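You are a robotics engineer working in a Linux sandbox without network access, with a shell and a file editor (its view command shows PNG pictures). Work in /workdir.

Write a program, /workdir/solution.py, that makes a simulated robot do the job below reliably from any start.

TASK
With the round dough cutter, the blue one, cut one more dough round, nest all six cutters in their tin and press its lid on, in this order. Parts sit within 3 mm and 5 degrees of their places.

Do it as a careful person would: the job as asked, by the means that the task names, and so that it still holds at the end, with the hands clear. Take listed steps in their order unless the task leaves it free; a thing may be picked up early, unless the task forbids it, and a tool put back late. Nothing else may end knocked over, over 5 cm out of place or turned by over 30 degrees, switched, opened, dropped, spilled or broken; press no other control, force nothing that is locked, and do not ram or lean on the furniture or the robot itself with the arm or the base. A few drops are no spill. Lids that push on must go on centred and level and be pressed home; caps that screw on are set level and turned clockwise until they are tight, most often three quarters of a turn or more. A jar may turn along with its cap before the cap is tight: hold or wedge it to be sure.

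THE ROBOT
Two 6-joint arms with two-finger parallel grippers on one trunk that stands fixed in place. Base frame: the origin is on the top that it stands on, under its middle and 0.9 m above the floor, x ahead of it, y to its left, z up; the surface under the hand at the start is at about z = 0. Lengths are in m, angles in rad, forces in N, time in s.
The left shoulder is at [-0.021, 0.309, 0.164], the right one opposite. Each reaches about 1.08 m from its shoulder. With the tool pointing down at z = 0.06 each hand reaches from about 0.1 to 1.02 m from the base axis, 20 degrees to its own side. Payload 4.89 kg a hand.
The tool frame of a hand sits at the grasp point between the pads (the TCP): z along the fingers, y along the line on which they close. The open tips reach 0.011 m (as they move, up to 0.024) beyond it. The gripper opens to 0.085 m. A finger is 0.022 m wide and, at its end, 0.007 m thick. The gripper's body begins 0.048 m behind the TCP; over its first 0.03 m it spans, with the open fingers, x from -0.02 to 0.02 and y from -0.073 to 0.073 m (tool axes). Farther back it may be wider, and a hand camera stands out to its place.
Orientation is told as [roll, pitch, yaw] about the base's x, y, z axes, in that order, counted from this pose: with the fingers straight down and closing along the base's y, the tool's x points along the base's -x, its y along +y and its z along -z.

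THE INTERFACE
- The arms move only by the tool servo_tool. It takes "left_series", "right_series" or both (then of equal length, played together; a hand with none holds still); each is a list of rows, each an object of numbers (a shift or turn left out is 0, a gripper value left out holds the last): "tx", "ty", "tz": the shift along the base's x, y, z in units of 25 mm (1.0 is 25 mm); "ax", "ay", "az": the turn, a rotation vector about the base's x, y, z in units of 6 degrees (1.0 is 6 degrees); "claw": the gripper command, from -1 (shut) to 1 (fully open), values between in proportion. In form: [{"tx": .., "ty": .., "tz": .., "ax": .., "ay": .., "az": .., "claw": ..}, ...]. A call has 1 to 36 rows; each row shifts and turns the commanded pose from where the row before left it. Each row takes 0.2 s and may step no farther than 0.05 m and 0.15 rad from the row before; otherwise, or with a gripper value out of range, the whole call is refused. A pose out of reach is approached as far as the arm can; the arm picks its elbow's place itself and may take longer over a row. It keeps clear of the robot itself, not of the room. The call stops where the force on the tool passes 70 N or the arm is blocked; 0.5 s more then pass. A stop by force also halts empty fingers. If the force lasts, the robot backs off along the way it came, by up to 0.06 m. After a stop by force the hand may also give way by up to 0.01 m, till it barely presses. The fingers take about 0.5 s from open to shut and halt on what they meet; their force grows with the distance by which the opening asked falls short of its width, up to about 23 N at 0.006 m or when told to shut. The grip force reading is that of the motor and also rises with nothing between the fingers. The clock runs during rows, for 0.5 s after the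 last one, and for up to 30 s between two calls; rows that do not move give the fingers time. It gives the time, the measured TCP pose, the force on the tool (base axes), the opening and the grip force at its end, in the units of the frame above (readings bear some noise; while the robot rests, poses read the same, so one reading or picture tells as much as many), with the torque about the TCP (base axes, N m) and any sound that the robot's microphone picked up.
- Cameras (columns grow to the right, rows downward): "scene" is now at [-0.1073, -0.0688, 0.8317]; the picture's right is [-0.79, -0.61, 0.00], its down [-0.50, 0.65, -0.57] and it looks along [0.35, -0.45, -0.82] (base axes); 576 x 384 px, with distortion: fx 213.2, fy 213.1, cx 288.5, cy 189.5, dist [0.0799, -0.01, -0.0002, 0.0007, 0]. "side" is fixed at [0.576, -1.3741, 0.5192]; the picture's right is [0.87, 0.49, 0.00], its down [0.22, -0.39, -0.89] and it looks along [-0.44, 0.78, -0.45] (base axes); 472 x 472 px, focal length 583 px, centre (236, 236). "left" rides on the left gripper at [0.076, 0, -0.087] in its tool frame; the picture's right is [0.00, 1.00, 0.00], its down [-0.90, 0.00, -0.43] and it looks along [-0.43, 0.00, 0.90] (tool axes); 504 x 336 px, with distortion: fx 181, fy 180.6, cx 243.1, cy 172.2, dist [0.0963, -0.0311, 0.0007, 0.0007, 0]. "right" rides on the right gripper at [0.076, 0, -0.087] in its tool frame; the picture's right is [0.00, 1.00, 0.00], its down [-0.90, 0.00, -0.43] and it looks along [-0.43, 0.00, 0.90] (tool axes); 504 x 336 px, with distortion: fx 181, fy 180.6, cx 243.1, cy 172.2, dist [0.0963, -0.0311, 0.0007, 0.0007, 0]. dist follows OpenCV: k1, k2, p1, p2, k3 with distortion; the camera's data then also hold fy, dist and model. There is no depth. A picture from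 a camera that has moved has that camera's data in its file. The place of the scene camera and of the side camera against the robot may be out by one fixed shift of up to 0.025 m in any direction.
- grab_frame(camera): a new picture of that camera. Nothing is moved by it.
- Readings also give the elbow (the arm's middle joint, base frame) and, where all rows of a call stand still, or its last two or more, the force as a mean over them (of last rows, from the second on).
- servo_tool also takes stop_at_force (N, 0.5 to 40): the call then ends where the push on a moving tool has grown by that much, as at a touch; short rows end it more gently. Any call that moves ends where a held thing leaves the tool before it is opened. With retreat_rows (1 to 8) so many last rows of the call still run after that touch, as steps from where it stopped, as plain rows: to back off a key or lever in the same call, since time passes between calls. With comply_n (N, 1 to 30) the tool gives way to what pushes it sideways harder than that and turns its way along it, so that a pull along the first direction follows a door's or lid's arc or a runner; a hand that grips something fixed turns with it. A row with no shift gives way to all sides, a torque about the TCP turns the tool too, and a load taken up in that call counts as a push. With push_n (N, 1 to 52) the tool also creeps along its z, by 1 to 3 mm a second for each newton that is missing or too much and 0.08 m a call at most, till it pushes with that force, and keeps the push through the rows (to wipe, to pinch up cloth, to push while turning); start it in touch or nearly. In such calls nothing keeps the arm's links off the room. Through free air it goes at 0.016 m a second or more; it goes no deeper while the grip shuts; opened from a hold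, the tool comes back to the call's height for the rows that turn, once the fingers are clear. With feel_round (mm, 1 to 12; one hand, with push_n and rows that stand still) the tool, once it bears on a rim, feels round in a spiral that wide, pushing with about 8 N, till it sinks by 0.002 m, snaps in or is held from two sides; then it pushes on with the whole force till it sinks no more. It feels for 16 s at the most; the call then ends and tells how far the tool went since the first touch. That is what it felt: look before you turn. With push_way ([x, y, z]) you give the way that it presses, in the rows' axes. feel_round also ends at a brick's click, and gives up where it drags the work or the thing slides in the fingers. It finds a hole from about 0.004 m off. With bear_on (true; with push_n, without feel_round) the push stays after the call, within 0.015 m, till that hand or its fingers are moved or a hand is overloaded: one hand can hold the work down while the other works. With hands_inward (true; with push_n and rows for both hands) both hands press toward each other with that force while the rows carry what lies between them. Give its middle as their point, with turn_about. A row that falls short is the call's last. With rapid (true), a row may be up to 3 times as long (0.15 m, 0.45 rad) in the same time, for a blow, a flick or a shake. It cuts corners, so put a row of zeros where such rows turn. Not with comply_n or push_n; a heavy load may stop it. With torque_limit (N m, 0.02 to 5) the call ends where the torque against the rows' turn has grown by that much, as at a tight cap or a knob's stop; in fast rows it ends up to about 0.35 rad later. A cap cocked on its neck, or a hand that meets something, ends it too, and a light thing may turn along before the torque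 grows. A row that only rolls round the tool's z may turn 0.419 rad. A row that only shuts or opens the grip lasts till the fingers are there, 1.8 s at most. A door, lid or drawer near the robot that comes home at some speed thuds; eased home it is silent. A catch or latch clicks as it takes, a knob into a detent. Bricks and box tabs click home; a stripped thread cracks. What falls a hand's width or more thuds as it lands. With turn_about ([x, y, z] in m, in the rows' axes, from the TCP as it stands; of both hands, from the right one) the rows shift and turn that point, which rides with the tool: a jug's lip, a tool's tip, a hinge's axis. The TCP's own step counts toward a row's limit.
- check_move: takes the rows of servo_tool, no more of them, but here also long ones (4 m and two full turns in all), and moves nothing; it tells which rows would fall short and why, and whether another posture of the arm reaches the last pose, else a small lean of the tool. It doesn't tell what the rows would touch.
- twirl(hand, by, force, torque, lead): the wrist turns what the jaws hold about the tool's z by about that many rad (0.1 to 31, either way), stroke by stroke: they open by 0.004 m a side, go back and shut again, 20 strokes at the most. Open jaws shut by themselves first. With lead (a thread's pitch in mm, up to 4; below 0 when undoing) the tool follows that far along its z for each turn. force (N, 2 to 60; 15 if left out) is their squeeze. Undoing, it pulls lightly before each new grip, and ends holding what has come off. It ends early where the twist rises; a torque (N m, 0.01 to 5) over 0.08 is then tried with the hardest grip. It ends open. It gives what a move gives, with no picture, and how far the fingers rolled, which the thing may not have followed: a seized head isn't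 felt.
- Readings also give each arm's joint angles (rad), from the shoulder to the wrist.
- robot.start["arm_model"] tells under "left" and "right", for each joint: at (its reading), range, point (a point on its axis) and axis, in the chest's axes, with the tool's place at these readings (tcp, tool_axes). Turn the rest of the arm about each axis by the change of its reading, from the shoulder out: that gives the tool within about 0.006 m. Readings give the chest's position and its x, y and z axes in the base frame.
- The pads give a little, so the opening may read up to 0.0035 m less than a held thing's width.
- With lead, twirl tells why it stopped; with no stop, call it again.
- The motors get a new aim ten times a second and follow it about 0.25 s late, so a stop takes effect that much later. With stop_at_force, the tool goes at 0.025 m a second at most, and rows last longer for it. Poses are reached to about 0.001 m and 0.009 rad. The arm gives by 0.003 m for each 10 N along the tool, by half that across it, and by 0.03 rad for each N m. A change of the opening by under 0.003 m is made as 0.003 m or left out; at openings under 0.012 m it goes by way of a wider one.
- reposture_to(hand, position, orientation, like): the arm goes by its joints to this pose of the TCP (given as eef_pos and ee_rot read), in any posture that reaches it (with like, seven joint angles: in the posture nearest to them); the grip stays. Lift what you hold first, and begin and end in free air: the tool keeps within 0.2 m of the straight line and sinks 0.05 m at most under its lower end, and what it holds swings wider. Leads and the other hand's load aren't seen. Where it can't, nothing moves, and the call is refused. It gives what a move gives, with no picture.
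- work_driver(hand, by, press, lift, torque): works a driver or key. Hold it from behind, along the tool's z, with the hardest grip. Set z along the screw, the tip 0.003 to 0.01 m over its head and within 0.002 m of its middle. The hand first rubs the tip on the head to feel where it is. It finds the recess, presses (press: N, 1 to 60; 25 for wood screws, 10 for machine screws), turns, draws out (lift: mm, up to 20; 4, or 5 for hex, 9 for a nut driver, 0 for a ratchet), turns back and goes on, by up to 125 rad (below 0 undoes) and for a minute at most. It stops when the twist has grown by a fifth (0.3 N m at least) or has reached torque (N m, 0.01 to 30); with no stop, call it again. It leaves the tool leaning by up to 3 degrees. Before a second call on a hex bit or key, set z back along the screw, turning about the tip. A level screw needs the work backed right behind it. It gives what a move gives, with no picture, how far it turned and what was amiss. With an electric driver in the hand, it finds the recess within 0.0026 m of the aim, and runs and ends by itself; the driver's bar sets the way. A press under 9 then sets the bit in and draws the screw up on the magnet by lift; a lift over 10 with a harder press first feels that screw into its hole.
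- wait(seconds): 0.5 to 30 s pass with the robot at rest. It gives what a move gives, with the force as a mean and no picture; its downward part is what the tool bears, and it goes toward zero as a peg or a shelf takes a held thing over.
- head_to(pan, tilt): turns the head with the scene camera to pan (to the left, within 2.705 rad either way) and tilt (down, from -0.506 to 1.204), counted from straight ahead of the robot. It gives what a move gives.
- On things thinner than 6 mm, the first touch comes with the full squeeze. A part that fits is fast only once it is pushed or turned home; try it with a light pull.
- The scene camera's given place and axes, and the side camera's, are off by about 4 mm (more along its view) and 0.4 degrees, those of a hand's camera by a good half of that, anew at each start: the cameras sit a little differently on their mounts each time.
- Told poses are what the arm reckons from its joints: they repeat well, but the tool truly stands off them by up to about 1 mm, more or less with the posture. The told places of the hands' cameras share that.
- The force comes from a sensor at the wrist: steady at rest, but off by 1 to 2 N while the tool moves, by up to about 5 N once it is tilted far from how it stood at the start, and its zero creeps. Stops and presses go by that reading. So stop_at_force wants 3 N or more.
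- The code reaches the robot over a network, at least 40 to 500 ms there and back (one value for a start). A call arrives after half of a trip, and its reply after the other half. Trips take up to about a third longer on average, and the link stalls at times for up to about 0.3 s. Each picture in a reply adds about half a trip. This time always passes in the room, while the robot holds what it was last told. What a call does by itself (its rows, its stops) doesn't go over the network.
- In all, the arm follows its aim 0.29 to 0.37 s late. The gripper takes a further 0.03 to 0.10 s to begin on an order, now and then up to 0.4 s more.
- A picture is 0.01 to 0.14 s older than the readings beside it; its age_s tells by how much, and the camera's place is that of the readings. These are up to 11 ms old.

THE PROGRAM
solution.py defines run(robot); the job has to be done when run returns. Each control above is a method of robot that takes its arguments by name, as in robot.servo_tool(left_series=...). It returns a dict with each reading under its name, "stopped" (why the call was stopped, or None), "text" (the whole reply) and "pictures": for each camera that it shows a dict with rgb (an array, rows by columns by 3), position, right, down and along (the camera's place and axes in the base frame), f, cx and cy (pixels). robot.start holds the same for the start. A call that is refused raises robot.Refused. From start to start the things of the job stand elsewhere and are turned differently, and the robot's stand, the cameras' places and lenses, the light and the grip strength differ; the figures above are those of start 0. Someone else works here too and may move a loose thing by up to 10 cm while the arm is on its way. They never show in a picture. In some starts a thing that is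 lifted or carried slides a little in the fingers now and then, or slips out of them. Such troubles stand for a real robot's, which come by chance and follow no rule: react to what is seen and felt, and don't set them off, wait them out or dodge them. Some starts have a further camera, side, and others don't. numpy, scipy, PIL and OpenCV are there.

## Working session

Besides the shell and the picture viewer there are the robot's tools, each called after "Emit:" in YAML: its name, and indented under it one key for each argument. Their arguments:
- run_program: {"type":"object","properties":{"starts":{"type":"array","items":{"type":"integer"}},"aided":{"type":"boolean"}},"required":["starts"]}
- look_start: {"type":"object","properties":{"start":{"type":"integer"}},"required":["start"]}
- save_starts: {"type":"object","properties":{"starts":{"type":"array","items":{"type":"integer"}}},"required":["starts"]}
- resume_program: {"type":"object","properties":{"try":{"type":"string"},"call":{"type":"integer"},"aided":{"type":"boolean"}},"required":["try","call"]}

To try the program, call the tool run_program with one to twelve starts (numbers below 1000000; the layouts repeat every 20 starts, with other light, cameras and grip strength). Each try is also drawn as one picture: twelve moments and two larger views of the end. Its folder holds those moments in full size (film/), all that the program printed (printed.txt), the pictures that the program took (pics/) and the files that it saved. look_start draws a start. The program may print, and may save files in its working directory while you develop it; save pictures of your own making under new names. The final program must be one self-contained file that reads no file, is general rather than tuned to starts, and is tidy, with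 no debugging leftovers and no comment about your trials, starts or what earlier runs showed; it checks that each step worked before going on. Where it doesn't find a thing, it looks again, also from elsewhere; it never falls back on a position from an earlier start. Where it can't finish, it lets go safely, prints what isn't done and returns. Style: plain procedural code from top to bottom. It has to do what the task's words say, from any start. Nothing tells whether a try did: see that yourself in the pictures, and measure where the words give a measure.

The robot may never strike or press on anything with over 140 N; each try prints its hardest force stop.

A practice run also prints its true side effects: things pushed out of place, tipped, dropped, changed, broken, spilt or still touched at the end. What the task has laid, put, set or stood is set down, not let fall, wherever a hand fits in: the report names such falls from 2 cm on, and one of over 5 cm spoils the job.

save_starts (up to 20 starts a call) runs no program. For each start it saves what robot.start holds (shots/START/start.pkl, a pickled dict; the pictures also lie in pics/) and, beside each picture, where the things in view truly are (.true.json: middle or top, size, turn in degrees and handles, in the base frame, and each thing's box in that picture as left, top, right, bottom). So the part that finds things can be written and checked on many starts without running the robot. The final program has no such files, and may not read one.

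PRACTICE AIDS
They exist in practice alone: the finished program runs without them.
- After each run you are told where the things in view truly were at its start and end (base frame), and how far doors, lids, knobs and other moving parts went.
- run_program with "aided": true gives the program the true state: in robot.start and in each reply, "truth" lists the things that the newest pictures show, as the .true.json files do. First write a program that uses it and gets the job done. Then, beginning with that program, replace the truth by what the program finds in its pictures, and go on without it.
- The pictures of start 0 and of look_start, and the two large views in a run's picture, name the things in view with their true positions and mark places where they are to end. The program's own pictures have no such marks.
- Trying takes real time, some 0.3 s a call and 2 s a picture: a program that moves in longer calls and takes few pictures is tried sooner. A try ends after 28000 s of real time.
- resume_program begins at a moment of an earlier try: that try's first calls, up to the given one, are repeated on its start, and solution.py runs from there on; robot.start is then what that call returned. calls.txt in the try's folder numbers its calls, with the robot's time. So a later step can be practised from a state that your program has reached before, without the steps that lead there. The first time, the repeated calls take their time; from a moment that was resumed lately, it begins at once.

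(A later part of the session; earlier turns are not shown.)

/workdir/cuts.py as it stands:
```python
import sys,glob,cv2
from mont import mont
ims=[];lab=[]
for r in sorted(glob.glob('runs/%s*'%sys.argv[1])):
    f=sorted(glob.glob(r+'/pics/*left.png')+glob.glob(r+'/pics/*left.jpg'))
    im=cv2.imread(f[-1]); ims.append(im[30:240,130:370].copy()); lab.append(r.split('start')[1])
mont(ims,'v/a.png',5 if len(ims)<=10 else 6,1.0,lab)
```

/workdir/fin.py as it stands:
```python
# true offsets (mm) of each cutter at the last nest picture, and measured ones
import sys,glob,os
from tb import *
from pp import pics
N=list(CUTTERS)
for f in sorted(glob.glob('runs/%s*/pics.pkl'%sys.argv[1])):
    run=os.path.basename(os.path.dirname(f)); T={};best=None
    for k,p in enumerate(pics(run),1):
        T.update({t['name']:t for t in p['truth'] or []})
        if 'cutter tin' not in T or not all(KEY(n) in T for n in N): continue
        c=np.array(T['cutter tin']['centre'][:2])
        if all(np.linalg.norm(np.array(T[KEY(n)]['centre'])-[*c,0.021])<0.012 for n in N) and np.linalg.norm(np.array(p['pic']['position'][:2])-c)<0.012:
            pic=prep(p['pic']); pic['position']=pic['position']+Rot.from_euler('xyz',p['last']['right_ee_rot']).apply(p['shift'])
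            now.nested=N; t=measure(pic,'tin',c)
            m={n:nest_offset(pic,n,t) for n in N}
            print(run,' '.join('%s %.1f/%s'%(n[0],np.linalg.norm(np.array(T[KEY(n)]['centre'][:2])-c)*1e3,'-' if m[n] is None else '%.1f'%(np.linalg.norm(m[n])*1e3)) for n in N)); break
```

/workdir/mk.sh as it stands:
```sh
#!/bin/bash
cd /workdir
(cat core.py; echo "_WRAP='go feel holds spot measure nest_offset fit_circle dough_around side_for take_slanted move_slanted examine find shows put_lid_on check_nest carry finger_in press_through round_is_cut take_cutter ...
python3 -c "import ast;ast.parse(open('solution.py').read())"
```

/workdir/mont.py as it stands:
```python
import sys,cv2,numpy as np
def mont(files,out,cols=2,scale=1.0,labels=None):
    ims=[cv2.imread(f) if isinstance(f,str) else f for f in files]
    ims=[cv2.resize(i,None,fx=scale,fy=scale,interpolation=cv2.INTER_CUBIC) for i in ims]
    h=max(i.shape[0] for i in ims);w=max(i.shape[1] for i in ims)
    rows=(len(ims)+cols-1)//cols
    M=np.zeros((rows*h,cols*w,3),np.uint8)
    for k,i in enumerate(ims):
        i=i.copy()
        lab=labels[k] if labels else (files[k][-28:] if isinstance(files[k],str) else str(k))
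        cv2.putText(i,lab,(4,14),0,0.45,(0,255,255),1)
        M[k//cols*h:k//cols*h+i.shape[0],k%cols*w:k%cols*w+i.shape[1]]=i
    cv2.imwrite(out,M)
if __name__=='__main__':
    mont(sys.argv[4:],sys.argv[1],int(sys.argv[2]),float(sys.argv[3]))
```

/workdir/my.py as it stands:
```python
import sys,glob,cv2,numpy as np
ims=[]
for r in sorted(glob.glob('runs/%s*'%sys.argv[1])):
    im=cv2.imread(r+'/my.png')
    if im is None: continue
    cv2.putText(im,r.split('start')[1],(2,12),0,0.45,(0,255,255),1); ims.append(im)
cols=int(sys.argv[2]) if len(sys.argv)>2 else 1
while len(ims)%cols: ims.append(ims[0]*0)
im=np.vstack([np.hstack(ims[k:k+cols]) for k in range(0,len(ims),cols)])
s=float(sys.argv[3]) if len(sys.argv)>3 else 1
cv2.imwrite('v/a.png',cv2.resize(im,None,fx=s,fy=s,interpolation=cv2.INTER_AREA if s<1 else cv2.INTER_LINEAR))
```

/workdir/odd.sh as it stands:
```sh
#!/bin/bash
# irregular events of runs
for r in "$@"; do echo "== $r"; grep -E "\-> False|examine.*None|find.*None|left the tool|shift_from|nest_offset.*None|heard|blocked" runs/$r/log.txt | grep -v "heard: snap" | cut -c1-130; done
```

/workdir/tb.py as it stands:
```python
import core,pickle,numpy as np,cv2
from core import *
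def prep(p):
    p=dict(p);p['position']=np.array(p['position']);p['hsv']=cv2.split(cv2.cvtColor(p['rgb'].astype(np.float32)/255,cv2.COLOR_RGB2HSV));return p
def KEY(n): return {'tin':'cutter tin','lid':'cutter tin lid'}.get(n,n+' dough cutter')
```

Emit:
run_program:
  starts: [302,318]
  aided: true

```text
start 302: the program ran to its end; ended at 453 s after 232 calls; force stops 0; side effects: none; picture: runs/058_start302/film.png
truly, at the start (base frame, m): round dough cutter middle [0.217, -0.413, 0.018], turned -105.0 degrees; dough sheet middle [0.389, -0.166, 0.004]; cutter tin middle [0.183, -0.588, 0.022], turned -92.0 degrees; giant dough cutter middle [0.012, -0.66, 0.017], turned 120.0 degrees; wide dough cutter middle [0.162, -0.715, 0.017], turned -90.0 degrees; large dough cutter middle [0.269, -0.775, 0.017], turned -21.0 degrees; small dough cutter middle [0.307, -0.64, 0.017], turned -106.0 degrees; tiny dough cutter middle [0.352, -0.55, 0.017], turned 74.0 degrees; cutter tin lid middle [0.056, -0.883, 0.019], turned -126.0 degrees; kitchen scale tare button middle [0.234, -1.025, 0.019], slid to -0.0 (shut 0.0, open 0.002); silicone baking mat middle [0.45, -0.15, 0.0], its own corners [[0.199, 0.2, 0.0], [0.198, -0.5, 0.0], [0.701, -0.5, 0.0], [0.702, 0.2, 0.0]], 99% lying open; kitchen scale middle [0.32, -0.97, 0.009], turned -90.0 degrees; artificial mandarin plant middle [0.568, -0.418, 0.119], turned -40.0 degrees; dough round middle [0.274, -0.204, 0.006]; mug middle [0.51, -0.885, 0.048], turned -150.0 degrees; dough round middle [0.284, -0.264, 0.005]
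truly, at the end (base frame, m): round dough cutter middle [0.184, -0.589, 0.021], turned -31.0 degrees; dough sheet middle [0.39, -0.165, 0.005]; cutter tin middle [0.183, -0.589, 0.022], turned -92.0 degrees; giant dough cutter middle [0.183, -0.588, 0.021], turned 167.0 degrees; wide dough cutter middle [0.183, -0.589, 0.021], turned -74.0 degrees; large dough cutter middle [0.183, -0.589, 0.021], turned 74.0 degrees; small dough cutter middle [0.183, -0.589, 0.021], turned -29.0 degrees; tiny dough cutter middle [0.184, -0.588, 0.021], turned 135.0 degrees; cutter tin lid middle [0.183, -0.589, 0.053], turned 1.0 degrees; serving plate middle [0.45, -0.73, 0.01], turned -90.0 degrees; rolling pin middle [0.43, 0.29, 0.028], turned 2.0 degrees; silicone baking mat middle [0.45, -0.15, 0.0], its own corners [[0.199, 0.2, 0.0], [0.199, -0.5, 0.0], [0.701, -0.5, 0.0], [0.702, 0.2, 0.0]], 99% lying open; dough round middle [0.284, -0.264, 0.005]; dough scrap middle [0.252, -0.245, 0.004]; dough round middle [0.274, -0.204, 0.006]; kitchen scale middle [0.32, -0.97, 0.009], turned -90.0 degrees
truly, parts that move: kitchen scale tare button slides from 0 (shut) to 2 (open) mm: -0 at the start, -0 to -0 on the way, -0 at the end
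Done: a round is cut, the six cutters are nested and the lid is on.

start 318: the program ran to its end; ended at 339 s after 211 calls; force stops 0; side effects: none; picture: runs/058_start318/film.png
truly, at the start (base frame, m): round dough cutter middle [0.216, -0.239, 0.018], turned 2.0 degrees; dough sheet middle [0.389, -0.266, 0.004]; cutter tin middle [0.188, -0.675, 0.022], turned -90.0 degrees; giant dough cutter middle [0.001, -0.66, 0.017], turned -75.0 degrees; wide dough cutter middle [0.162, -0.815, 0.017], turned -90.0 degrees; large dough cutter middle [0.275, -0.886, 0.017], turned -32.0 degrees; small dough cutter middle [0.256, -0.769, 0.017], turned -63.0 degrees; tiny dough cutter middle [0.336, -0.642, 0.017], turned 127.0 degrees; cutter tin lid middle [0.022, -0.93, 0.019], turned -102.0 degrees; serving plate middle [0.45, -0.83, 0.01], turned -90.0 degrees; mug middle [0.51, -0.985, 0.048], turned -150.0 degrees; kitchen scale middle [0.32, -1.07, 0.009], turned -90.0 degrees; kitchen scale tare button middle [0.234, -1.125, 0.019], slid to -0.0 (shut 0.0, open 0.002); measuring jug middle [0.64, -0.815, 0.073], turned -120.0 degrees; kettle switch middle [0.606, -1.032, 0.038], turned to -0.0 degrees (shut 0.0, open 14.0); kettle lid middle [0.715, -1.017, 0.215], turned to -0.0 degrees (shut 0.0, open 82.0)
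truly, at the end (base frame, m): round dough cutter middle [0.19, -0.677, 0.022], turned -56.0 degrees; dough sheet middle [0.39, -0.266, 0.005]; cutter tin middle [0.188, -0.678, 0.022], turned -90.0 degrees; giant dough cutter middle [0.189, -0.677, 0.021], turned -36.0 degrees; wide dough cutter middle [0.188, -0.678, 0.021], turned -75.0 degrees; large dough cutter middle [0.187, -0.678, 0.021], turned -29.0 degrees; small dough cutter middle [0.187, -0.678, 0.021], turned -36.0 degrees; tiny dough cutter middle [0.188, -0.678, 0.021], turned 103.0 degrees; cutter tin lid middle [0.188, -0.678, 0.053], turned -71.0 degrees; rolling pin middle [0.43, 0.19, 0.028], turned 2.0 degrees; serving plate middle [0.45, -0.83, 0.01], turned -90.0 degrees; dough round middle [0.284, -0.364, 0.005]; dough scrap middle [0.253, -0.345, 0.004]; dough round middle [0.274, -0.304, 0.006]; artificial mandarin plant middle [0.568, -0.518, 0.119], turned -40.0 degrees
truly, parts that move: kitchen scale tare button slides from 0 (shut) to 2 (open) mm: -0 at the start, -0 to -0 on the way, -0 at the end; kettle switch turns from 0 (shut) to 14 (open) degrees: -0 at the start, -0 to -0 on the way, -0 at the end; kettle lid turns from 0 (shut) to 82 (open) degrees: -0 at the start, -0 to -0 on the way, -0 at the end; pan cupboard door turns from 0 (shut) to 108 (open) degrees: 0 at the start, 0 to 0 on the way, 0 at the end
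Done: a round is cut, the six cutters are nested and the lid is on.
```

```bash
cd /workdir; ./odd.sh 058_start302 058_start318; python3 fin.py 058; python3 cuts.py 058; cat probe_many.py
```

```text
== 058_start302
[16 c8 p1] go left [0.2629, -0.416, 0.29] 0.0000 0.2618 0.0850 -> False 
[110 c54 p11] press_through -> False 
[236 c113 p31] examine right tin [0.1832, -0.5868] -> None 
== 058_start318
[202 c115 p32] shift_from_inside wide [0.0026, -0.0006] [0.1906, -0.6769] -> None 
[239 c143 p39] shift_from_outside tiny [0.0016, -0.0007] [0.1895, -0.6762] -> None 
058_start302 g 0.0/0.5 w 0.0/0.3 t 0.0/0.5 s 1.0/0.6 r 1.0/0.9 l 1.0/0.3
058_start318 g 0.0/0.6 w 1.4/0.6 t 1.0/0.7 s 2.0/1.0 r 1.0/1.1 l 2.2/1.2
def _setup(robot, shift, nested, places):
    now.robot, now.reply, now.camera_shift = robot, robot.start, {'left': np.zeros(3), 'right': np.array(shift)}
    now.places, now.nested, now.landing_errors, now.doubts = {k: np.array(v) for k, v in places.items()}, list(nested), [], []
_P101=dict(tin=(0.183,-0.681),giant=(0.026,-0.779),wide=(0.162,-0.815),large=(0.277,-0.885),small=(0.298,-0.721),tiny=(0.348,-0.653),lid=(0.055,-0.974),round=(0.329,-0.5))
def _T(n):
    t=_G.truth.get({'tin':'cutter tin','lid':'cutter tin lid'}.get(n,n+' dough cutter'),{})
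    return t.get('centre'),t.get('tilt',0)
def _drop(name,at,moving=True):
    """takes the cutter and opens the fingers on the way past `at`"""
    c=find('right',name)
    if c is None: return False
    yaw=grasp_yaws(name,c)[0]
    if not take_cutter(name,c,0,yaw,0,0.014): return False
    h=CARRY+CUTTERS[name].hold
    go('right',*cutter_pose(name,c,h,yaw,0))
    rows=rows_to('right',*cutter_pose(name,np.array(at),h,tin_yaw(name),0),None,0.03)
    if not moving: rows+=[row()]*3
    rows[-1]['claw']=row(opening=max(0.013,width('right')+0.006))['claw']
    play('right',rows+[row()]*3)
    now.places[name]=np.array(at); rise('right',0.17)
    return True
_out=[];_ims=[]
def _S():
    r=now.robot.grab_frame(camera='left'); T={t['name']:t for t in r['truth']}
    return r,T.get('dough sheet',{}),T.get('round dough cutter',{})
def _probe(robot):
    _setup(robot,(0,0,0),[],{})
    park('right'); board=map_board()
    t=np.array(_G.truth['round dough cutter']['centre']); c=t[:2]
    side=math.pi/2
    take_slanted(c,DOUGH_TOP if t[2]>0.02 else MAT_TOP,side_for(board,c))
    spots=[]
    room=board.room.copy(); room[board.xy[...,0]>0.45]=0
    room[board.xy[...,1]<_G.truth['dough sheet']['centre'][1]-0.07]=0
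    for k in range(7):
        ok=room>0.037
        if not ok.any(): break
        p=best_cell(board,np.where(ok,board.xy[...,1]-0.3*board.xy[...,0],-9)); spots.append(p)
        room[np.linalg.norm(board.xy-p,axis=-1)<0.069]=0
    try:
        for c in spots:
            rise('left',0.062); go('left',*slanted(c,0.027,side),pace=0.025)
            if not holds('left',0.06): _out.append('lost'); break
            k=_S()[2]; dz=k['foot_top_z'][0]-0.027; cc=np.array(k['centre'][:2])
            go('left',*slanted(c,0.0095-dz,side),pace=0.008)
            go("right", *finger_pose(cc, side, 0.046, max(0.066,pose('right')[0][2])),FULLY_OPEN); go("right", *finger_pose(cc, side, 0.046, 0.066))
            if not(feel("right", *finger_pose(cc, side, 0, 0.066), force=5) < 0.003 and feel("right", *finger_pose(cc, side, 0, 0.0215), force=5) < 0.004): _out.append('nofinger'); break
            z0=pose('left')[0][2]; n=_G.calls; press_through(); n=_G.calls-n; d=z0-pose('left')[0][2]
            r,s,k=_S(); o='%d:d%.0f f%d t%d'%(n,d*1e3,k['foot_top_z'][0]*1e3,s['top_z']*1e3)
            play("left", [row((0, 0, 0.005))] * 4); go("left", *slanted(c, 0.025-dz, side), pace=0.008)
            r,s,k=_S(); _out.append(o+'>%d'%(s['top_z']*1e3)); _ims.append(r['pictures']['left']['rgb'][60:150,185:305,::-1].copy())
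            rise("right", 0.071); go("right", *finger_pose(cc, side, 0.11, 0.09))
            if s['top_z']>0.033: break
    finally:
        print(', '.join(_out)); cv2.imwrite('my.png',np.hstack((_ims+[np.zeros((90,120,3),np.uint8)]*7)[:7]))
_run=_probe
```

View /workdir/v/a.png

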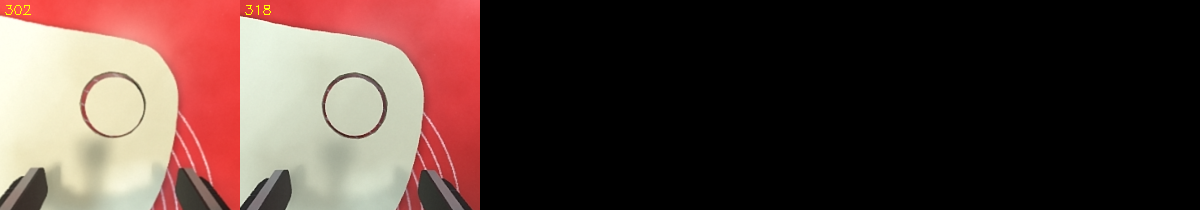

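```bash
cd /workdir; sed -n 1,200p runs/058_start302/log.txt | awk -F'[][ ]' '$2>85 && $2<175' | cut -c1-170; echo; sed -n 1,200p runs/058_start318/log.txt | grep -B8 -A10 press_through | cut -c1-170
```

```text
[98 c50 p11] feel right [0.3243, -0.1235, 0.066] 0.0000 0 -> 0.0004 F [-0.3, 0.0, 0.0] z 0.0658
[101 c51 p11] feel right [0.3243, -0.1235, 0.0215] 0.0000 0 -> 0.0002 F [-0.3, 0.1, 0.3] z 0.0217
[101 c51 p11] finger_in [0.3243, -0.0695] 1.5708 -> True 
[101 c51 p11] holds left 0.0600 -> True w 0.0598
[103 c53 p11] STOP stopped in row 15 (left hand): the force on the tool changed by as much as was asked; the commanded pose now l
[106 c54 p11] STOP stopped in row 14 (left hand): the force on the tool changed by as much as was asked; the commanded pose now l
[110 c54 p11] press_through -> False 
[114 c56 p11] holds left 0.0600 -> True w 0.0598
[114 c57 p12] dough_around [0.3243, -0.0595] 0.0020 0.0110 -> 1.0000 
[132 c63 p12] side_for [0.328, -0.45] -> 1.5708 
[132 c63 p12] holds left 0.0600 -> True w 0.0598
[137 c64 p12] holds left 0.0600 -> True w 0.0598
[139 c65 p12] feel left [0.328, -0.45, 0.034] -1.5708 -0.8727 -> 0.0011 F [0.4, -1.2, 1.5] z 0.0351
[143 c67 p12] move_slanted [0.328, -0.45] 0.0010 1.5708 -> True 
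[147 c69 p13] fit_circle [0.3243, -0.0695] 0.0080 0.0290 0.0012 -> ([0.3255, -0.0676],0.0267,1.0000) 
[147 c69 p13] dough_around [0.3255, -0.0676] 0.0050 0.0200 -> 1.0000 
[147 c69 p13] round_is_cut [0.3243, -0.0695] -> True 
[156 c73 p14] spot tin [0.17, -0.78] 0.3000 -> ([0.186, -0.582],0.7573) 
[156 c73 p14] spot lid [0.17, -0.78] 0.3000 -> ([0.058, -0.884],0.9483) 
[156 c73 p14] spot giant [0.17, -0.78] 0.3000 -> ([0.014, -0.656],0.7907) 
[156 c73 p14] spot wide [0.17, -0.78] 0.3000 -> ([0.166, -0.712],0.9980) 
[156 c73 p14] spot tiny [0.17, -0.78] 0.3000 -> ([0.34, -0.562],0.2859) 
[156 c73 p14] spot small [0.17, -0.78] 0.3000 -> ([0.312, -0.636],0.9943) 
[156 c73 p14] spot large [0.17, -0.78] 0.3000 -> ([0.274, -0.772],0.9944) 
[160 c75 p15] spot tin [0.02, -0.74] 0.3000 -> ([0.19, -0.584],0.6566) 
[160 c75 p15] spot lid [0.02, -0.74] 0.3000 -> ([0.062, -0.886],0.9661) 
[160 c75 p15] spot giant [0.02, -0.74] 0.3000 -> ([0.016, -0.66],0.9560) 
[160 c75 p15] spot wide [0.02, -0.74] 0.3000 -> ([0.168, -0.714],0.9993) 
[160 c75 p15] spot tiny [0.02, -0.74] 0.3000 -> ([0.06, -0.884],0.1233) 
[160 c75 p15] spot small [0.02, -0.74] 0.3000 -> ([0.048, -0.888],0.2710) 
[160 c75 p15] spot large [0.02, -0.74] 0.3000 -> ([0.202, -0.762],0.2065) 
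[166 c77 p16] spot tin [0.3, -0.56] 0.3000 -> ([0.182, -0.584],0.8158) 
[166 c77 p16] spot lid [0.3, -0.56] 0.3000 -> ([0.176, -0.294],0.3956) 
[166 c77 p16] spot giant [0.3, -0.56] 0.3000 -> ([0.016, -0.654],0.2802) 
[166 c77 p16] spot wide [0.3, -0.56] 0.3000 -> ([0.162, -0.712],0.9878) 
[166 c77 p16] spot tiny [0.3, -0.56] 0.3000 -> ([0.354, -0.546],0.9991) 
[166 c77 p16] spot small [0.3, -0.56] 0.3000 -> ([0.31, -0.636],0.9947) 
[166 c77 p16] spot large [0.3, -0.56] 0.3000 -> ([0.272, -0.774],0.9595) 
[174 c80 p17] spot lid [0.062, -0.886] 0.1300 -> ([0.058, -0.882],0.9788) 
[174 c80 p17] fit_circle [0.058, -0.882] 0.0100 0.0665 0.0010 -> ([0.0589, -0.8825],0.0698,0.9611) 
[174 c80 p17] fit_circle [0.062, -0.882] 0.0100 0.0665 0.0010 -> ([0.059, -0.8825],0.0698,0.9667) 
[174 c80 p17] fit_circle [0.06, -0.8785] 0.0100 0.0665 0.0010 -> ([0.059, -0.8825],0.0698,0.9611) 
[174 c80 p17] fit_circle [0.056, -0.8785] 0.0100 0.0665 0.0010 -> ([0.059, -0.8825],0.0698,0.9611) 
[174 c80 p17] fit_circle [0.054, -0.882] 0.0100 0.0665 0.0010 -> ([0.059, -0.8825],0.0698,0.9611) 
[174 c80 p17] fit_circle [0.056, -0.8855] 0.0100 0.0665 0.0010 -> ([0.059, -0.8825],0.0698,0.9611) 
[174 c80 p17] fit_circle [0.06, -0.8855] 0.0100 0.0665 0.0010 -> ([0.059, -0.8825],0.0698,0.9611) 
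[174 c80 p17] measure lid [0.058, -0.882] -> [0.059, -0.8825] err [3.0, 0.5]
[174 c81 p18] fit_circle [0.059, -0.8825] 0.0100 0.0665 0.0010 -> ([0.0589, -0.8825],0.0698,0.9611) 
[174 c81 p18] fit_circle [0.063, -0.8825] 0.0100 0.0665 0.0010 -> ([0.0589, -0.8825],0.0698,0.9611) 
[174 c81 p18] fit_circle [0.061, -0.879] 0.0100 0.0665 0.0010 -> ([0.0589, -0.8825],0.0698,0.9611) 
[174 c81 p18] fit_circle [0.057, -0.879] 0.0100 0.0665 0.0010 -> ([0.0589, -0.8825],0.0698,0.9611) 
[174 c81 p18] fit_circle [0.055, -0.8825] 0.0100 0.0665 0.0010 -> ([0.0589, -0.8825],0.0698,0.9611) 
[174 c81 p18] fit_circle [0.057, -0.8859] 0.0100 0.0665 0.0010 -> ([0.0589, -0.8825],0.0698,0.9611) 
[174 c81 p18] fit_circle [0.061, -0.8859] 0.0100 0.0665 0.0010 -> ([0.0589, -0.8825],0.0698,0.9611) 
[174 c81 p18] measure lid [0.059, -0.8825] -> [0.0589, -0.8825] err [2.9, 0.5]
[174 c81 p18] examine right lid [0.062, -0.886] -> [0.0589, -0.8825] 
[174 c81 p18] find right lid -> [0.0589, -0.8825] 

[56 c35 p11] feel left [0.3258, -0.1729, 0.041] -1.5708 -0.8727 -> 0.0007 F [2.5, -0.7, -2.3] z 0.0412
[58 c36 p11] holds left 0.0600 -> True w 0.0601
[58 c36 p11] take_slanted [0.3258, -0.1729] 0.0080 1.5708 -> True 
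[72 c40 p11] feel right [0.3258, -0.2269, 0.066] 0.0000 0 -> 0.0005 F [0.6, 0.0, 0.4] z 0.0659
[74 c41 p11] feel right [0.3258, -0.2269, 0.0215] 0.0000 0 -> 0.0002 F [0.1, -0.3, 0.3] z 0.0216
[74 c41 p11] finger_in [0.3258, -0.1729] 1.5708 -> True 
[74 c41 p11] holds left 0.0600 -> True w 0.0601
[75 c43 p11] STOP stopped in row 19 (left hand): the force on the tool changed by as much as was asked; the commanded pose now l
[80 c43 p11] press_through -> True 
[83 c45 p11] holds left 0.0600 -> True w 0.0601
[83 c46 p12] dough_around [0.3258, -0.1629] 0.0020 0.0110 -> 1.0000 
[99 c52 p12] side_for [0.328, -0.502] -> 1.3963 
[99 c52 p12] holds left 0.0600 -> True w 0.0601
[103 c53 p12] holds left 0.0600 -> True w 0.0601
[105 c54 p12] feel left [0.328, -0.502, 0.034] -1.7453 -0.8727 -> 0.0003 F [2.8, -1.1, -2.2] z 0.0343
[108 c56 p12] move_slanted [0.328, -0.502] 0.0010 1.3963 -> True 
[113 c58 p13] fit_circle [0.3258, -0.1729] 0.0080 0.0290 0.0012 -> ([0.3247, -0.1734],0.0264,1.0000) 
[113 c58 p13] dough_around [0.3247, -0.1734] 0.0050 0.0200 -> 1.0000 
[113 c58 p13] round_is_cut [0.3258, -0.1729] -> True 
```

```bash
cd /workdir; cp probe_many.py probe.py; ./mk.sh probe.py
```

```text
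(no output)
```

Emit:
run_program:
  starts: [302,318,305,309,313,315,301,307]
  aided: true

```text
start 302: the program ran to its end; ended at 240 s after 120 calls; force stops 0; side effects: cutter is still touched; picture: runs/059_start302/film.png
truly, at the start (base frame, m): round dough cutter middle [0.217, -0.413, 0.018], turned -105.0 degrees; dough sheet middle [0.389, -0.166, 0.004]; cutter tin middle [0.183, -0.588, 0.022], turned -92.0 degrees; giant dough cutter middle [0.012, -0.66, 0.017], turned 120.0 degrees; wide dough cutter middle [0.162, -0.715, 0.017], turned -90.0 degrees; large dough cutter middle [0.269, -0.775, 0.017], turned -21.0 degrees; small dough cutter middle [0.307, -0.64, 0.017], turned -106.0 degrees; tiny dough cutter middle [0.352, -0.55, 0.017], turned 74.0 degrees; cutter tin lid middle [0.056, -0.883, 0.019], turned -126.0 degrees; kitchen scale tare button middle [0.234, -1.025, 0.019], slid to -0.0 (shut 0.0, open 0.002); silicone baking mat middle [0.45, -0.15, 0.0], its own corners [[0.199, 0.2, 0.0], [0.198, -0.5, 0.0], [0.701, -0.5, 0.0], [0.702, 0.2, 0.0]], 99% lying open; kitchen scale middle [0.32, -0.97, 0.009], turned -90.0 degrees; artificial mandarin plant middle [0.568, -0.418, 0.119], turned -40.0 degrees; dough round middle [0.274, -0.204, 0.006]; mug middle [0.51, -0.885, 0.048], turned -150.0 degrees; dough round middle [0.284, -0.264, 0.005]
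truly, at the end (base frame, m): round dough cutter middle [0.338, -0.191, 0.044], turned -67.0 degrees; dough sheet middle [0.394, -0.169, 0.005]; cutter tin middle [0.183, -0.588, 0.022], turned -92.0 degrees; giant dough cutter middle [0.012, -0.66, 0.017], turned 120.0 degrees; wide dough cutter middle [0.162, -0.715, 0.017], turned -90.0 degrees; large dough cutter middle [0.269, -0.775, 0.017], turned -21.0 degrees; small dough cutter middle [0.307, -0.64, 0.017], turned -106.0 degrees; tiny dough cutter middle [0.352, -0.55, 0.017], turned 74.0 degrees; cutter tin lid middle [0.056, -0.883, 0.019], turned -126.0 degrees; dough round middle [0.279, -0.209, 0.005]; dough round middle [0.288, -0.265, 0.005]; dough scrap middle [0.258, -0.246, 0.004]; silicone baking mat middle [0.45, -0.153, 0.0], its own corners [[0.197, 0.189, 0.0], [0.2, -0.497, 0.0], [0.702, -0.499, 0.0], [0.695, 0.196, 0.0]], 99% lying open; artificial mandarin plant middle [0.568, -0.417, 0.119], turned -39.0 degrees; serving plate middle [0.45, -0.73, 0.01], turned -90.0 degrees
truly, parts that move: kitchen scale tare button slides from 0 (shut) to 2 (open) mm: -0 at the start, -0 to -0 on the way, -0 at the end
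1:d9 f1 t17>9, 1:d9 f1 t10>9, 1:d10 f1 t15>11, 1:d10 f0 t13>11, 1:d9 f1 t11>11, 1:d14 f1 t13>11, 1:d11 f1 t17>11

start 318: the program ran to its end; ended at 201 s after 116 calls; force stops 0; side effects: cutter is still touched; picture: runs/059_start318/film.png
truly, at the start (base frame, m): round dough cutter middle [0.216, -0.239, 0.018], turned 2.0 degrees; dough sheet middle [0.389, -0.266, 0.004]; cutter tin middle [0.188, -0.675, 0.022], turned -90.0 degrees; giant dough cutter middle [0.001, -0.66, 0.017], turned -75.0 degrees; wide dough cutter middle [0.162, -0.815, 0.017], turned -90.0 degrees; large dough cutter middle [0.275, -0.886, 0.017], turned -32.0 degrees; small dough cutter middle [0.256, -0.769, 0.017], turned -63.0 degrees; tiny dough cutter middle [0.336, -0.642, 0.017], turned 127.0 degrees; cutter tin lid middle [0.022, -0.93, 0.019], turned -102.0 degrees; serving plate middle [0.45, -0.83, 0.01], turned -90.0 degrees; mug middle [0.51, -0.985, 0.048], turned -150.0 degrees; kitchen scale middle [0.32, -1.07, 0.009], turned -90.0 degrees; kitchen scale tare button middle [0.234, -1.125, 0.019], slid to -0.0 (shut 0.0, open 0.002); measuring jug middle [0.64, -0.815, 0.073], turned -120.0 degrees; kettle switch middle [0.606, -1.032, 0.038], turned to -0.0 degrees (shut 0.0, open 14.0); kettle lid middle [0.715, -1.017, 0.215], turned to -0.0 degrees (shut 0.0, open 82.0)
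truly, at the end (base frame, m): round dough cutter middle [0.344, -0.291, 0.044], turned 2.0 degrees; dough sheet middle [0.38, -0.276, 0.005]; cutter tin middle [0.188, -0.675, 0.022], turned -90.0 degrees; giant dough cutter middle [0.001, -0.66, 0.017], turned -75.0 degrees; wide dough cutter middle [0.162, -0.815, 0.017], turned -90.0 degrees; large dough cutter middle [0.275, -0.886, 0.017], turned -32.0 degrees; small dough cutter middle [0.256, -0.769, 0.017], turned -63.0 degrees; tiny dough cutter middle [0.336, -0.642, 0.017], turned 127.0 degrees; cutter tin lid middle [0.022, -0.93, 0.019], turned -102.0 degrees; dough round middle [0.267, -0.319, 0.005]; dough round middle [0.28, -0.377, 0.005]; silicone baking mat middle [0.442, -0.258, 0.0], its own corners [[0.185, 0.083, 0.0], [0.199, -0.605, 0.0], [0.702, -0.596, 0.0], [0.682, 0.095, 0.0]], 100% lying open; dough scrap middle [0.248, -0.36, 0.004]; artificial mandarin plant middle [0.567, -0.516, 0.119], turned -39.0 degrees; serving plate middle [0.45, -0.83, 0.01], turned -90.0 degrees
truly, parts that move: kitchen scale tare button slides from 0 (shut) to 2 (open) mm: -0 at the start, -0 to -0 on the way, -0 at the end; kettle switch turns from 0 (shut) to 14 (open) degrees: -0 at the start, -0 to -0 on the way, -0 at the end; kettle lid turns from 0 (shut) to 82 (open) degrees: -0 at the start, -0 to -0 on the way, -0 at the end
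1:d9 f1 t9>9, 1:d10 f1 t17>10, 1:d9 f1 t19>10, 2:d11 f0 t25>15, 1:d10 f1 t13>13, 1:d9 f1 t13>13, 1:d10 f0 t13>13

start 305: the program ran to its end; ended at 179 s after 115 calls; force stops 0; side effects: cutter is still touched; picture: runs/059_start305/film.png
truly, at the start (base frame, m): round dough cutter middle [0.309, -0.228, 0.025], turned -88.0 degrees; dough sheet middle [0.389, -0.266, 0.004]; cutter tin middle [0.188, -0.675, 0.022], turned -90.0 degrees; giant dough cutter middle [0.023, -0.631, 0.017], turned 42.0 degrees; wide dough cutter middle [0.162, -0.815, 0.017], turned -90.0 degrees; large dough cutter middle [0.281, -0.879, 0.017], turned -28.0 degrees; small dough cutter middle [0.296, -0.767, 0.017], turned -60.0 degrees; tiny dough cutter middle [0.307, -0.691, 0.017], turned -80.0 degrees; cutter tin lid middle [0.079, -0.982, 0.019], turned 176.0 degrees; silicone baking mat middle [0.45, -0.25, 0.0], its own corners [[0.199, 0.1, 0.0], [0.199, -0.6, 0.0], [0.702, -0.6, 0.0], [0.702, 0.1, 0.0]], 99% lying open; serving plate middle [0.45, -0.83, 0.01], turned -90.0 degrees; mug middle [0.51, -0.985, 0.048], turned -150.0 degrees; kitchen scale middle [0.32, -1.07, 0.009], turned -90.0 degrees; rolling pin middle [0.43, 0.19, 0.028], turned 2.0 degrees; measuring jug middle [0.64, -0.815, 0.073], turned -120.0 degrees; kitchen scale tare button middle [0.234, -1.125, 0.019], slid to -0.0 (shut 0.0, open 0.002)
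truly, at the end (base frame, m): round dough cutter middle [0.406, -0.321, 0.042], turned -98.0 degrees; dough sheet middle [0.392, -0.267, 0.005]; cutter tin middle [0.188, -0.675, 0.022], turned -90.0 degrees; giant dough cutter middle [0.023, -0.631, 0.017], turned 42.0 degrees; wide dough cutter middle [0.162, -0.815, 0.017], turned -90.0 degrees; large dough cutter middle [0.281, -0.879, 0.017], turned -28.0 degrees; small dough cutter middle [0.296, -0.767, 0.017], turned -60.0 degrees; tiny dough cutter middle [0.307, -0.691, 0.017], turned -80.0 degrees; cutter tin lid middle [0.079, -0.982, 0.019], turned 176.0 degrees; silicone baking mat middle [0.45, -0.251, 0.0], its own corners [[0.196, 0.094, 0.0], [0.201, -0.596, 0.0], [0.702, -0.599, 0.0], [0.697, 0.098, 0.0]], 100% lying open; dough round middle [0.289, -0.364, 0.005]; dough round middle [0.28, -0.307, 0.006]; dough scrap middle [0.258, -0.345, 0.004]; artificial mandarin plant middle [0.568, -0.517, 0.119], turned -40.0 degrees; serving plate middle [0.45, -0.83, 0.01], turned -90.0 degrees; measuring jug middle [0.64, -0.815, 0.073], turned -120.0 degrees
truly, parts that move: kitchen scale tare button slides from 0 (shut) to 2 (open) mm: -0 at the start, -0 to -0 on the way, -0 at the end
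1:d8 f1 t17>9, 1:d10 f0 t17>9, 1:d9 f0 t17>10, 1:d12 f1 t11>10, 1:d10 f1 t16>10, 1:d8 f1 t12>10, 1:d9 f1 t10>10

start 309: the program ran to its end; ended at 172 s after 111 calls; force stops 0; side effects: cutter is still touched; picture: runs/059_start309/film.png
truly, at the start (base frame, m): round dough cutter middle [0.302, -0.282, 0.025], turned -83.0 degrees; dough sheet middle [0.389, -0.316, 0.004]; cutter tin middle [0.195, -0.728, 0.022], turned -86.0 degrees; giant dough cutter middle [0.019, -0.676, 0.017], turned -68.0 degrees; wide dough cutter middle [0.166, -0.878, 0.017], turned -89.0 degrees; large dough cutter middle [0.285, -0.962, 0.017], turned -12.0 degrees; small dough cutter middle [0.282, -0.842, 0.017], turned 6.0 degrees; tiny dough cutter middle [0.298, -0.68, 0.017], turned -103.0 degrees; cutter tin lid middle [0.08, -1.066, 0.019], turned 95.0 degrees; serving plate middle [0.45, -0.88, 0.01], turned -90.0 degrees; mug middle [0.51, -1.035, 0.048], turned -150.0 degrees; kitchen scale middle [0.32, -1.12, 0.009], turned -90.0 degrees; rolling pin middle [0.43, 0.14, 0.028], turned 2.0 degrees; measuring jug middle [0.64, -0.865, 0.073], turned -120.0 degrees; oil dish middle [0.79, -0.01, 0.023], turned -90.0 degrees; bag of flour middle [0.82, 0.14, 0.094], turned -85.0 degrees
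truly, at the end (base frame, m): round dough cutter middle [0.407, -0.374, 0.045], turned -102.0 degrees; dough sheet middle [0.388, -0.315, 0.005]; cutter tin middle [0.195, -0.728, 0.022], turned -86.0 degrees; giant dough cutter middle [0.019, -0.676, 0.017], turned -68.0 degrees; wide dough cutter middle [0.166, -0.878, 0.017], turned -89.0 degrees; large dough cutter middle [0.285, -0.962, 0.017], turned -12.0 degrees; small dough cutter middle [0.282, -0.842, 0.017], turned 6.0 degrees; tiny dough cutter middle [0.298, -0.68, 0.017], turned -103.0 degrees; cutter tin lid middle [0.08, -1.066, 0.019], turned 95.0 degrees; silicone baking mat middle [0.45, -0.3, 0.0], its own corners [[0.198, 0.05, 0.0], [0.198, -0.65, 0.0], [0.701, -0.65, 0.0], [0.701, 0.049, 0.0]], 99% lying open; dough round middle [0.283, -0.414, 0.005]; dough round middle [0.273, -0.354, 0.006]; dough scrap middle [0.252, -0.395, 0.004]; artificial mandarin plant middle [0.568, -0.568, 0.119], turned -40.0 degrees; serving plate middle [0.45, -0.88, 0.01], turned -90.0 degrees; measuring jug middle [0.64, -0.865, 0.073], turned -120.0 degrees
1:d8 f0 t9>9, 1:d8 f1 t9>9, 1:d10 f0 t18>10, 1:d11 f0 t14>10, 1:d10 f0 t10>10, 1:d11 f0 t16>10, 1:d11 f0 t16>10

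start 313: the program ran to its end; ended at 184 s after 115 calls; force stops 0; side effects: cutter is still touched; picture: runs/059_start313/film.png
truly, at the start (base frame, m): round dough cutter middle [0.302, -0.132, 0.025], turned -83.0 degrees; dough sheet middle [0.389, -0.166, 0.004]; cutter tin middle [0.19, -0.589, 0.022], turned -92.0 degrees; giant dough cutter middle [0.016, -0.633, 0.017], turned 125.0 degrees; wide dough cutter middle [0.162, -0.715, 0.017], turned -90.0 degrees; large dough cutter middle [0.277, -0.749, 0.017], turned -20.0 degrees; small dough cutter middle [0.353, -0.586, 0.017], turned 76.0 degrees; tiny dough cutter middle [0.163, -0.858, 0.017], turned -52.0 degrees; cutter tin lid middle [0.008, -0.914, 0.019], turned 177.0 degrees; kitchen scale middle [0.32, -0.97, 0.009], turned -90.0 degrees; silicone baking mat middle [0.45, -0.15, 0.0], its own corners [[0.199, 0.2, 0.0], [0.199, -0.5, 0.0], [0.702, -0.5, 0.0], [0.702, 0.2, 0.0]], 99% lying open; mug middle [0.51, -0.885, 0.048], turned -150.0 degrees; kitchen scale tare button middle [0.234, -1.025, 0.019], slid to -0.0 (shut 0.0, open 0.002); serving plate middle [0.45, -0.73, 0.01], turned -90.0 degrees; sponge middle [0.515, -1.02, 0.016]; dough round middle [0.274, -0.204, 0.006]
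truly, at the end (base frame, m): round dough cutter middle [0.406, -0.222, 0.043], turned -104.0 degrees; dough sheet middle [0.389, -0.165, 0.005]; cutter tin middle [0.19, -0.589, 0.022], turned -92.0 degrees; giant dough cutter middle [0.016, -0.633, 0.017], turned 125.0 degrees; wide dough cutter middle [0.162, -0.715, 0.017], turned -90.0 degrees; large dough cutter middle [0.277, -0.749, 0.017], turned -20.0 degrees; small dough cutter middle [0.353, -0.586, 0.017], turned 76.0 degrees; tiny dough cutter middle [0.163, -0.858, 0.017], turned -52.0 degrees; cutter tin lid middle [0.008, -0.914, 0.019], turned 177.0 degrees; silicone baking mat middle [0.449, -0.151, 0.0], its own corners [[0.195, 0.194, 0.0], [0.202, -0.498, 0.0], [0.702, -0.499, 0.0], [0.698, 0.198, 0.0]], 100% lying open; dough round middle [0.287, -0.263, 0.005]; dough round middle [0.277, -0.206, 0.006]; dough scrap middle [0.256, -0.245, 0.004]; artificial mandarin plant middle [0.568, -0.417, 0.119], turned -40.0 degrees; serving plate middle [0.45, -0.73, 0.01], turned -90.0 degrees; measuring jug middle [0.64, -0.715, 0.073], turned -120.0 degrees
truly, parts that move: kitchen scale tare button slides from 0 (shut) to 2 (open) mm: -0 at the start, -0 to -0 on the way, -0 at the end
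1:d9 f1 t11>9, 1:d9 f1 t17>9, 1:d8 f1 t10>25, 1:d10 f1 t17>10, 1:d9 f1 t10>10, 1:d9 f1 t12>10, 1:d9 f1 t11>10

start 315: the program ran to its end; ended at 189 s after 115 calls; force stops 0; side effects: cutter is still touched; picture: runs/059_start315/film.png
truly, at the start (base frame, m): round dough cutter middle [0.281, -0.374, 0.018], turned -163.0 degrees; dough sheet middle [0.389, -0.166, 0.004]; cutter tin middle [0.192, -0.582, 0.022], turned -87.0 degrees; giant dough cutter middle [0.004, -0.654, 0.017], turned -160.0 degrees; wide dough cutter middle [0.167, -0.718, 0.017], turned -97.0 degrees; large dough cutter middle [0.289, -0.777, 0.017], turned 88.0 degrees; small dough cutter middle [0.306, -0.595, 0.017], turned -5.0 degrees; tiny dough cutter middle [0.365, -0.578, 0.017], turned -169.0 degrees; cutter tin lid middle [0.045, -0.893, 0.019], turned 133.0 degrees; kitchen scale tare button middle [0.234, -1.025, 0.019], slid to -0.0 (shut 0.0, open 0.002); kitchen scale middle [0.32, -0.97, 0.009], turned -90.0 degrees; silicone baking mat middle [0.45, -0.15, 0.0], its own corners [[0.199, 0.2, 0.0], [0.198, -0.5, 0.0], [0.701, -0.5, 0.0], [0.702, 0.2, 0.0]], 99% lying open; dough round middle [0.274, -0.204, 0.006]; dough scrap middle [0.252, -0.245, 0.004]; dough round middle [0.284, -0.264, 0.005]; mug middle [0.51, -0.885, 0.048], turned -150.0 degrees
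truly, at the end (base frame, m): round dough cutter middle [0.341, -0.194, 0.044], turned 167.0 degrees; dough sheet middle [0.38, -0.171, 0.005]; cutter tin middle [0.192, -0.582, 0.022], turned -87.0 degrees; giant dough cutter middle [0.004, -0.654, 0.017], turned -160.0 degrees; wide dough cutter middle [0.167, -0.718, 0.017], turned -97.0 degrees; large dough cutter middle [0.289, -0.777, 0.017], turned 88.0 degrees; small dough cutter middle [0.306, -0.595, 0.017], turned -5.0 degrees; tiny dough cutter middle [0.365, -0.578, 0.017], turned -169.0 degrees; cutter tin lid middle [0.045, -0.893, 0.019], turned 133.0 degrees; dough round middle [0.268, -0.214, 0.005]; dough round middle [0.28, -0.272, 0.005]; dough scrap middle [0.249, -0.253, 0.004]; silicone baking mat middle [0.442, -0.154, 0.0], its own corners [[0.183, 0.188, 0.0], [0.2, -0.507, 0.0], [0.702, -0.495, 0.0], [0.686, 0.197, 0.0]], 100% lying open; artificial mandarin plant middle [0.567, -0.416, 0.119], turned -38.0 degrees; serving plate middle [0.45, -0.73, 0.01], turned -90.0 degrees
truly, parts that move: kitchen scale tare button slides from 0 (shut) to 2 (open) mm: -0 at the start, -0 to -0 on the way, -0 at the end
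1:d8 f1 t9>24, 1:d9 f1 t17>26, 1:d9 f1 t17>17, 1:d9 f1 t17>26, 1:d10 f1 t17>10, 1:d9 f0 t17>11, 1:d10 f1 t10>10

start 301: the program ran to its end; ended at 209 s after 116 calls; force stops 0; side effects: cutter is still touched; picture: runs/059_start301/film.png
truly, at the start (base frame, m): round dough cutter middle [0.301, -0.232, 0.025], turned -94.0 degrees; dough sheet middle [0.389, -0.266, 0.004]; cutter tin middle [0.182, -0.681, 0.022], turned -94.0 degrees; giant dough cutter middle [0.025, -0.779, 0.017], turned 158.0 degrees; wide dough cutter middle [0.162, -0.815, 0.017], turned -90.0 degrees; large dough cutter middle [0.277, -0.885, 0.017], turned -29.0 degrees; small dough cutter middle [0.298, -0.722, 0.017], turned -145.0 degrees; tiny dough cutter middle [0.348, -0.653, 0.017], turned 91.0 degrees; cutter tin lid middle [0.055, -0.974, 0.019], turned 114.0 degrees; serving plate middle [0.45, -0.83, 0.01], turned -90.0 degrees; mug middle [0.51, -0.985, 0.048], turned -150.0 degrees; kitchen scale middle [0.32, -1.07, 0.009], turned -90.0 degrees; rolling pin middle [0.43, 0.19, 0.028], turned 2.0 degrees; silicone baking mat middle [0.45, -0.25, 0.0], its own corners [[0.199, 0.1, 0.0], [0.198, -0.6, 0.0], [0.701, -0.6, 0.0], [0.702, 0.1, 0.0]], 99% lying open; kitchen scale tare button middle [0.234, -1.125, 0.019], slid to -0.0 (shut 0.0, open 0.002); measuring jug middle [0.64, -0.815, 0.073], turned -120.0 degrees
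truly, at the end (base frame, m): round dough cutter middle [0.406, -0.332, 0.042], turned -114.0 degrees; dough sheet middle [0.378, -0.274, 0.005]; cutter tin middle [0.182, -0.681, 0.022], turned -94.0 degrees; giant dough cutter middle [0.025, -0.779, 0.017], turned 158.0 degrees; wide dough cutter middle [0.162, -0.815, 0.017], turned -90.0 degrees; large dough cutter middle [0.277, -0.885, 0.017], turned -29.0 degrees; small dough cutter middle [0.298, -0.722, 0.017], turned -145.0 degrees; tiny dough cutter middle [0.348, -0.653, 0.017], turned 91.0 degrees; cutter tin lid middle [0.055, -0.974, 0.019], turned 114.0 degrees; silicone baking mat middle [0.44, -0.256, 0.0], its own corners [[0.177, 0.083, 0.0], [0.203, -0.609, 0.0], [0.702, -0.591, 0.0], [0.68, 0.094, 0.0]], 100% lying open; dough round middle [0.282, -0.374, 0.005]; dough round middle [0.269, -0.317, 0.006]; dough scrap middle [0.25, -0.356, 0.004]; artificial mandarin plant middle [0.566, -0.515, 0.119], turned -37.0 degrees; serving plate middle [0.45, -0.83, 0.01], turned -90.0 degrees; measuring jug middle [0.64, -0.815, 0.073], turned -120.0 degrees
truly, parts that move: kitchen scale tare button slides from 0 (shut) to 2 (open) mm: -0 at the start, -0 to -0 on the way, -0 at the end
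1:d9 f0 t17>9, 1:d9 f1 t14>9, 1:d8 f0 t14>9, 1:d9 f0 t13>10, 1:d10 f0 t14>10, 1:d10 f1 t11>10, 1:d8 f1 t11>10

start 307: the program ran to its end; ended at 200 s after 115 calls; force stops 0; side effects: cutter is still touched; picture: runs/059_start307/film.png
truly, at the start (base frame, m): round dough cutter middle [0.302, -0.232, 0.025], turned -83.0 degrees; dough sheet middle [0.389, -0.266, 0.004]; cutter tin middle [0.188, -0.675, 0.022], turned -90.0 degrees; giant dough cutter middle [0.005, -0.733, 0.017], turned 117.0 degrees; wide dough cutter middle [0.162, -0.815, 0.017], turned -90.0 degrees; large dough cutter middle [0.284, -0.851, 0.017], turned 1.0 degrees; small dough cutter middle [0.29, -0.757, 0.017], turned -69.0 degrees; tiny dough cutter middle [0.368, -0.684, 0.017], turned 156.0 degrees; cutter tin lid middle [0.055, -1.062, 0.019], turned -73.0 degrees; silicone baking mat middle [0.45, -0.25, 0.0], its own corners [[0.199, 0.1, 0.0], [0.198, -0.6, 0.0], [0.701, -0.6, 0.0], [0.702, 0.1, 0.0]], 99% lying open; rolling pin middle [0.43, 0.19, 0.028], turned 2.0 degrees; serving plate middle [0.45, -0.83, 0.01], turned -90.0 degrees; mug middle [0.51, -0.985, 0.048], turned -150.0 degrees; kitchen scale middle [0.32, -1.07, 0.009], turned -90.0 degrees; dough round middle [0.274, -0.304, 0.006]; kettle lid middle [0.715, -1.017, 0.215], turned to -0.0 degrees (shut 0.0, open 82.0)
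truly, at the end (base frame, m): round dough cutter middle [0.404, -0.316, 0.043], turned -104.0 degrees; dough sheet middle [0.398, -0.266, 0.005]; cutter tin middle [0.188, -0.675, 0.022], turned -90.0 degrees; giant dough cutter middle [0.005, -0.733, 0.017], turned 117.0 degrees; wide dough cutter middle [0.162, -0.815, 0.017], turned -90.0 degrees; large dough cutter middle [0.284, -0.851, 0.017], turned 1.0 degrees; small dough cutter middle [0.29, -0.757, 0.017], turned -69.0 degrees; tiny dough cutter middle [0.368, -0.684, 0.017], turned 156.0 degrees; cutter tin lid middle [0.055, -1.062, 0.019], turned -73.0 degrees; silicone baking mat middle [0.454, -0.25, 0.0], its own corners [[0.2, 0.095, 0.0], [0.204, -0.593, 0.0], [0.701, -0.6, 0.0], [0.701, 0.1, 0.0]], 99% lying open; dough round middle [0.294, -0.363, 0.005]; dough round middle [0.283, -0.306, 0.006]; dough scrap middle [0.263, -0.345, 0.004]; artificial mandarin plant middle [0.568, -0.518, 0.119], turned -40.0 degrees; serving plate middle [0.45, -0.83, 0.01], turned -90.0 degrees; measuring jug middle [0.64, -0.815, 0.073], turned -120.0 degrees
truly, parts that move: kettle lid turns from 0 (shut) to 82 (open) degrees: -0 at the start, -0 to -0 on the way, -0 at the end
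1:d9 f1 t17>9, 1:d8 f1 t17>11, 1:d9 f1 t19>19, 1:d9 f1 t19>19, 1:d10 f1 t18>18, 1:d8 f1 t19>18, 1:d10 f1 t18>18
```

```bash
cd /workdir; python3 my.py 059 1 1.3; ls runs | tail -8
```

```text
059_start301
059_start302
059_start305
059_start307
059_start309
059_start313
059_start315
059_start318
```

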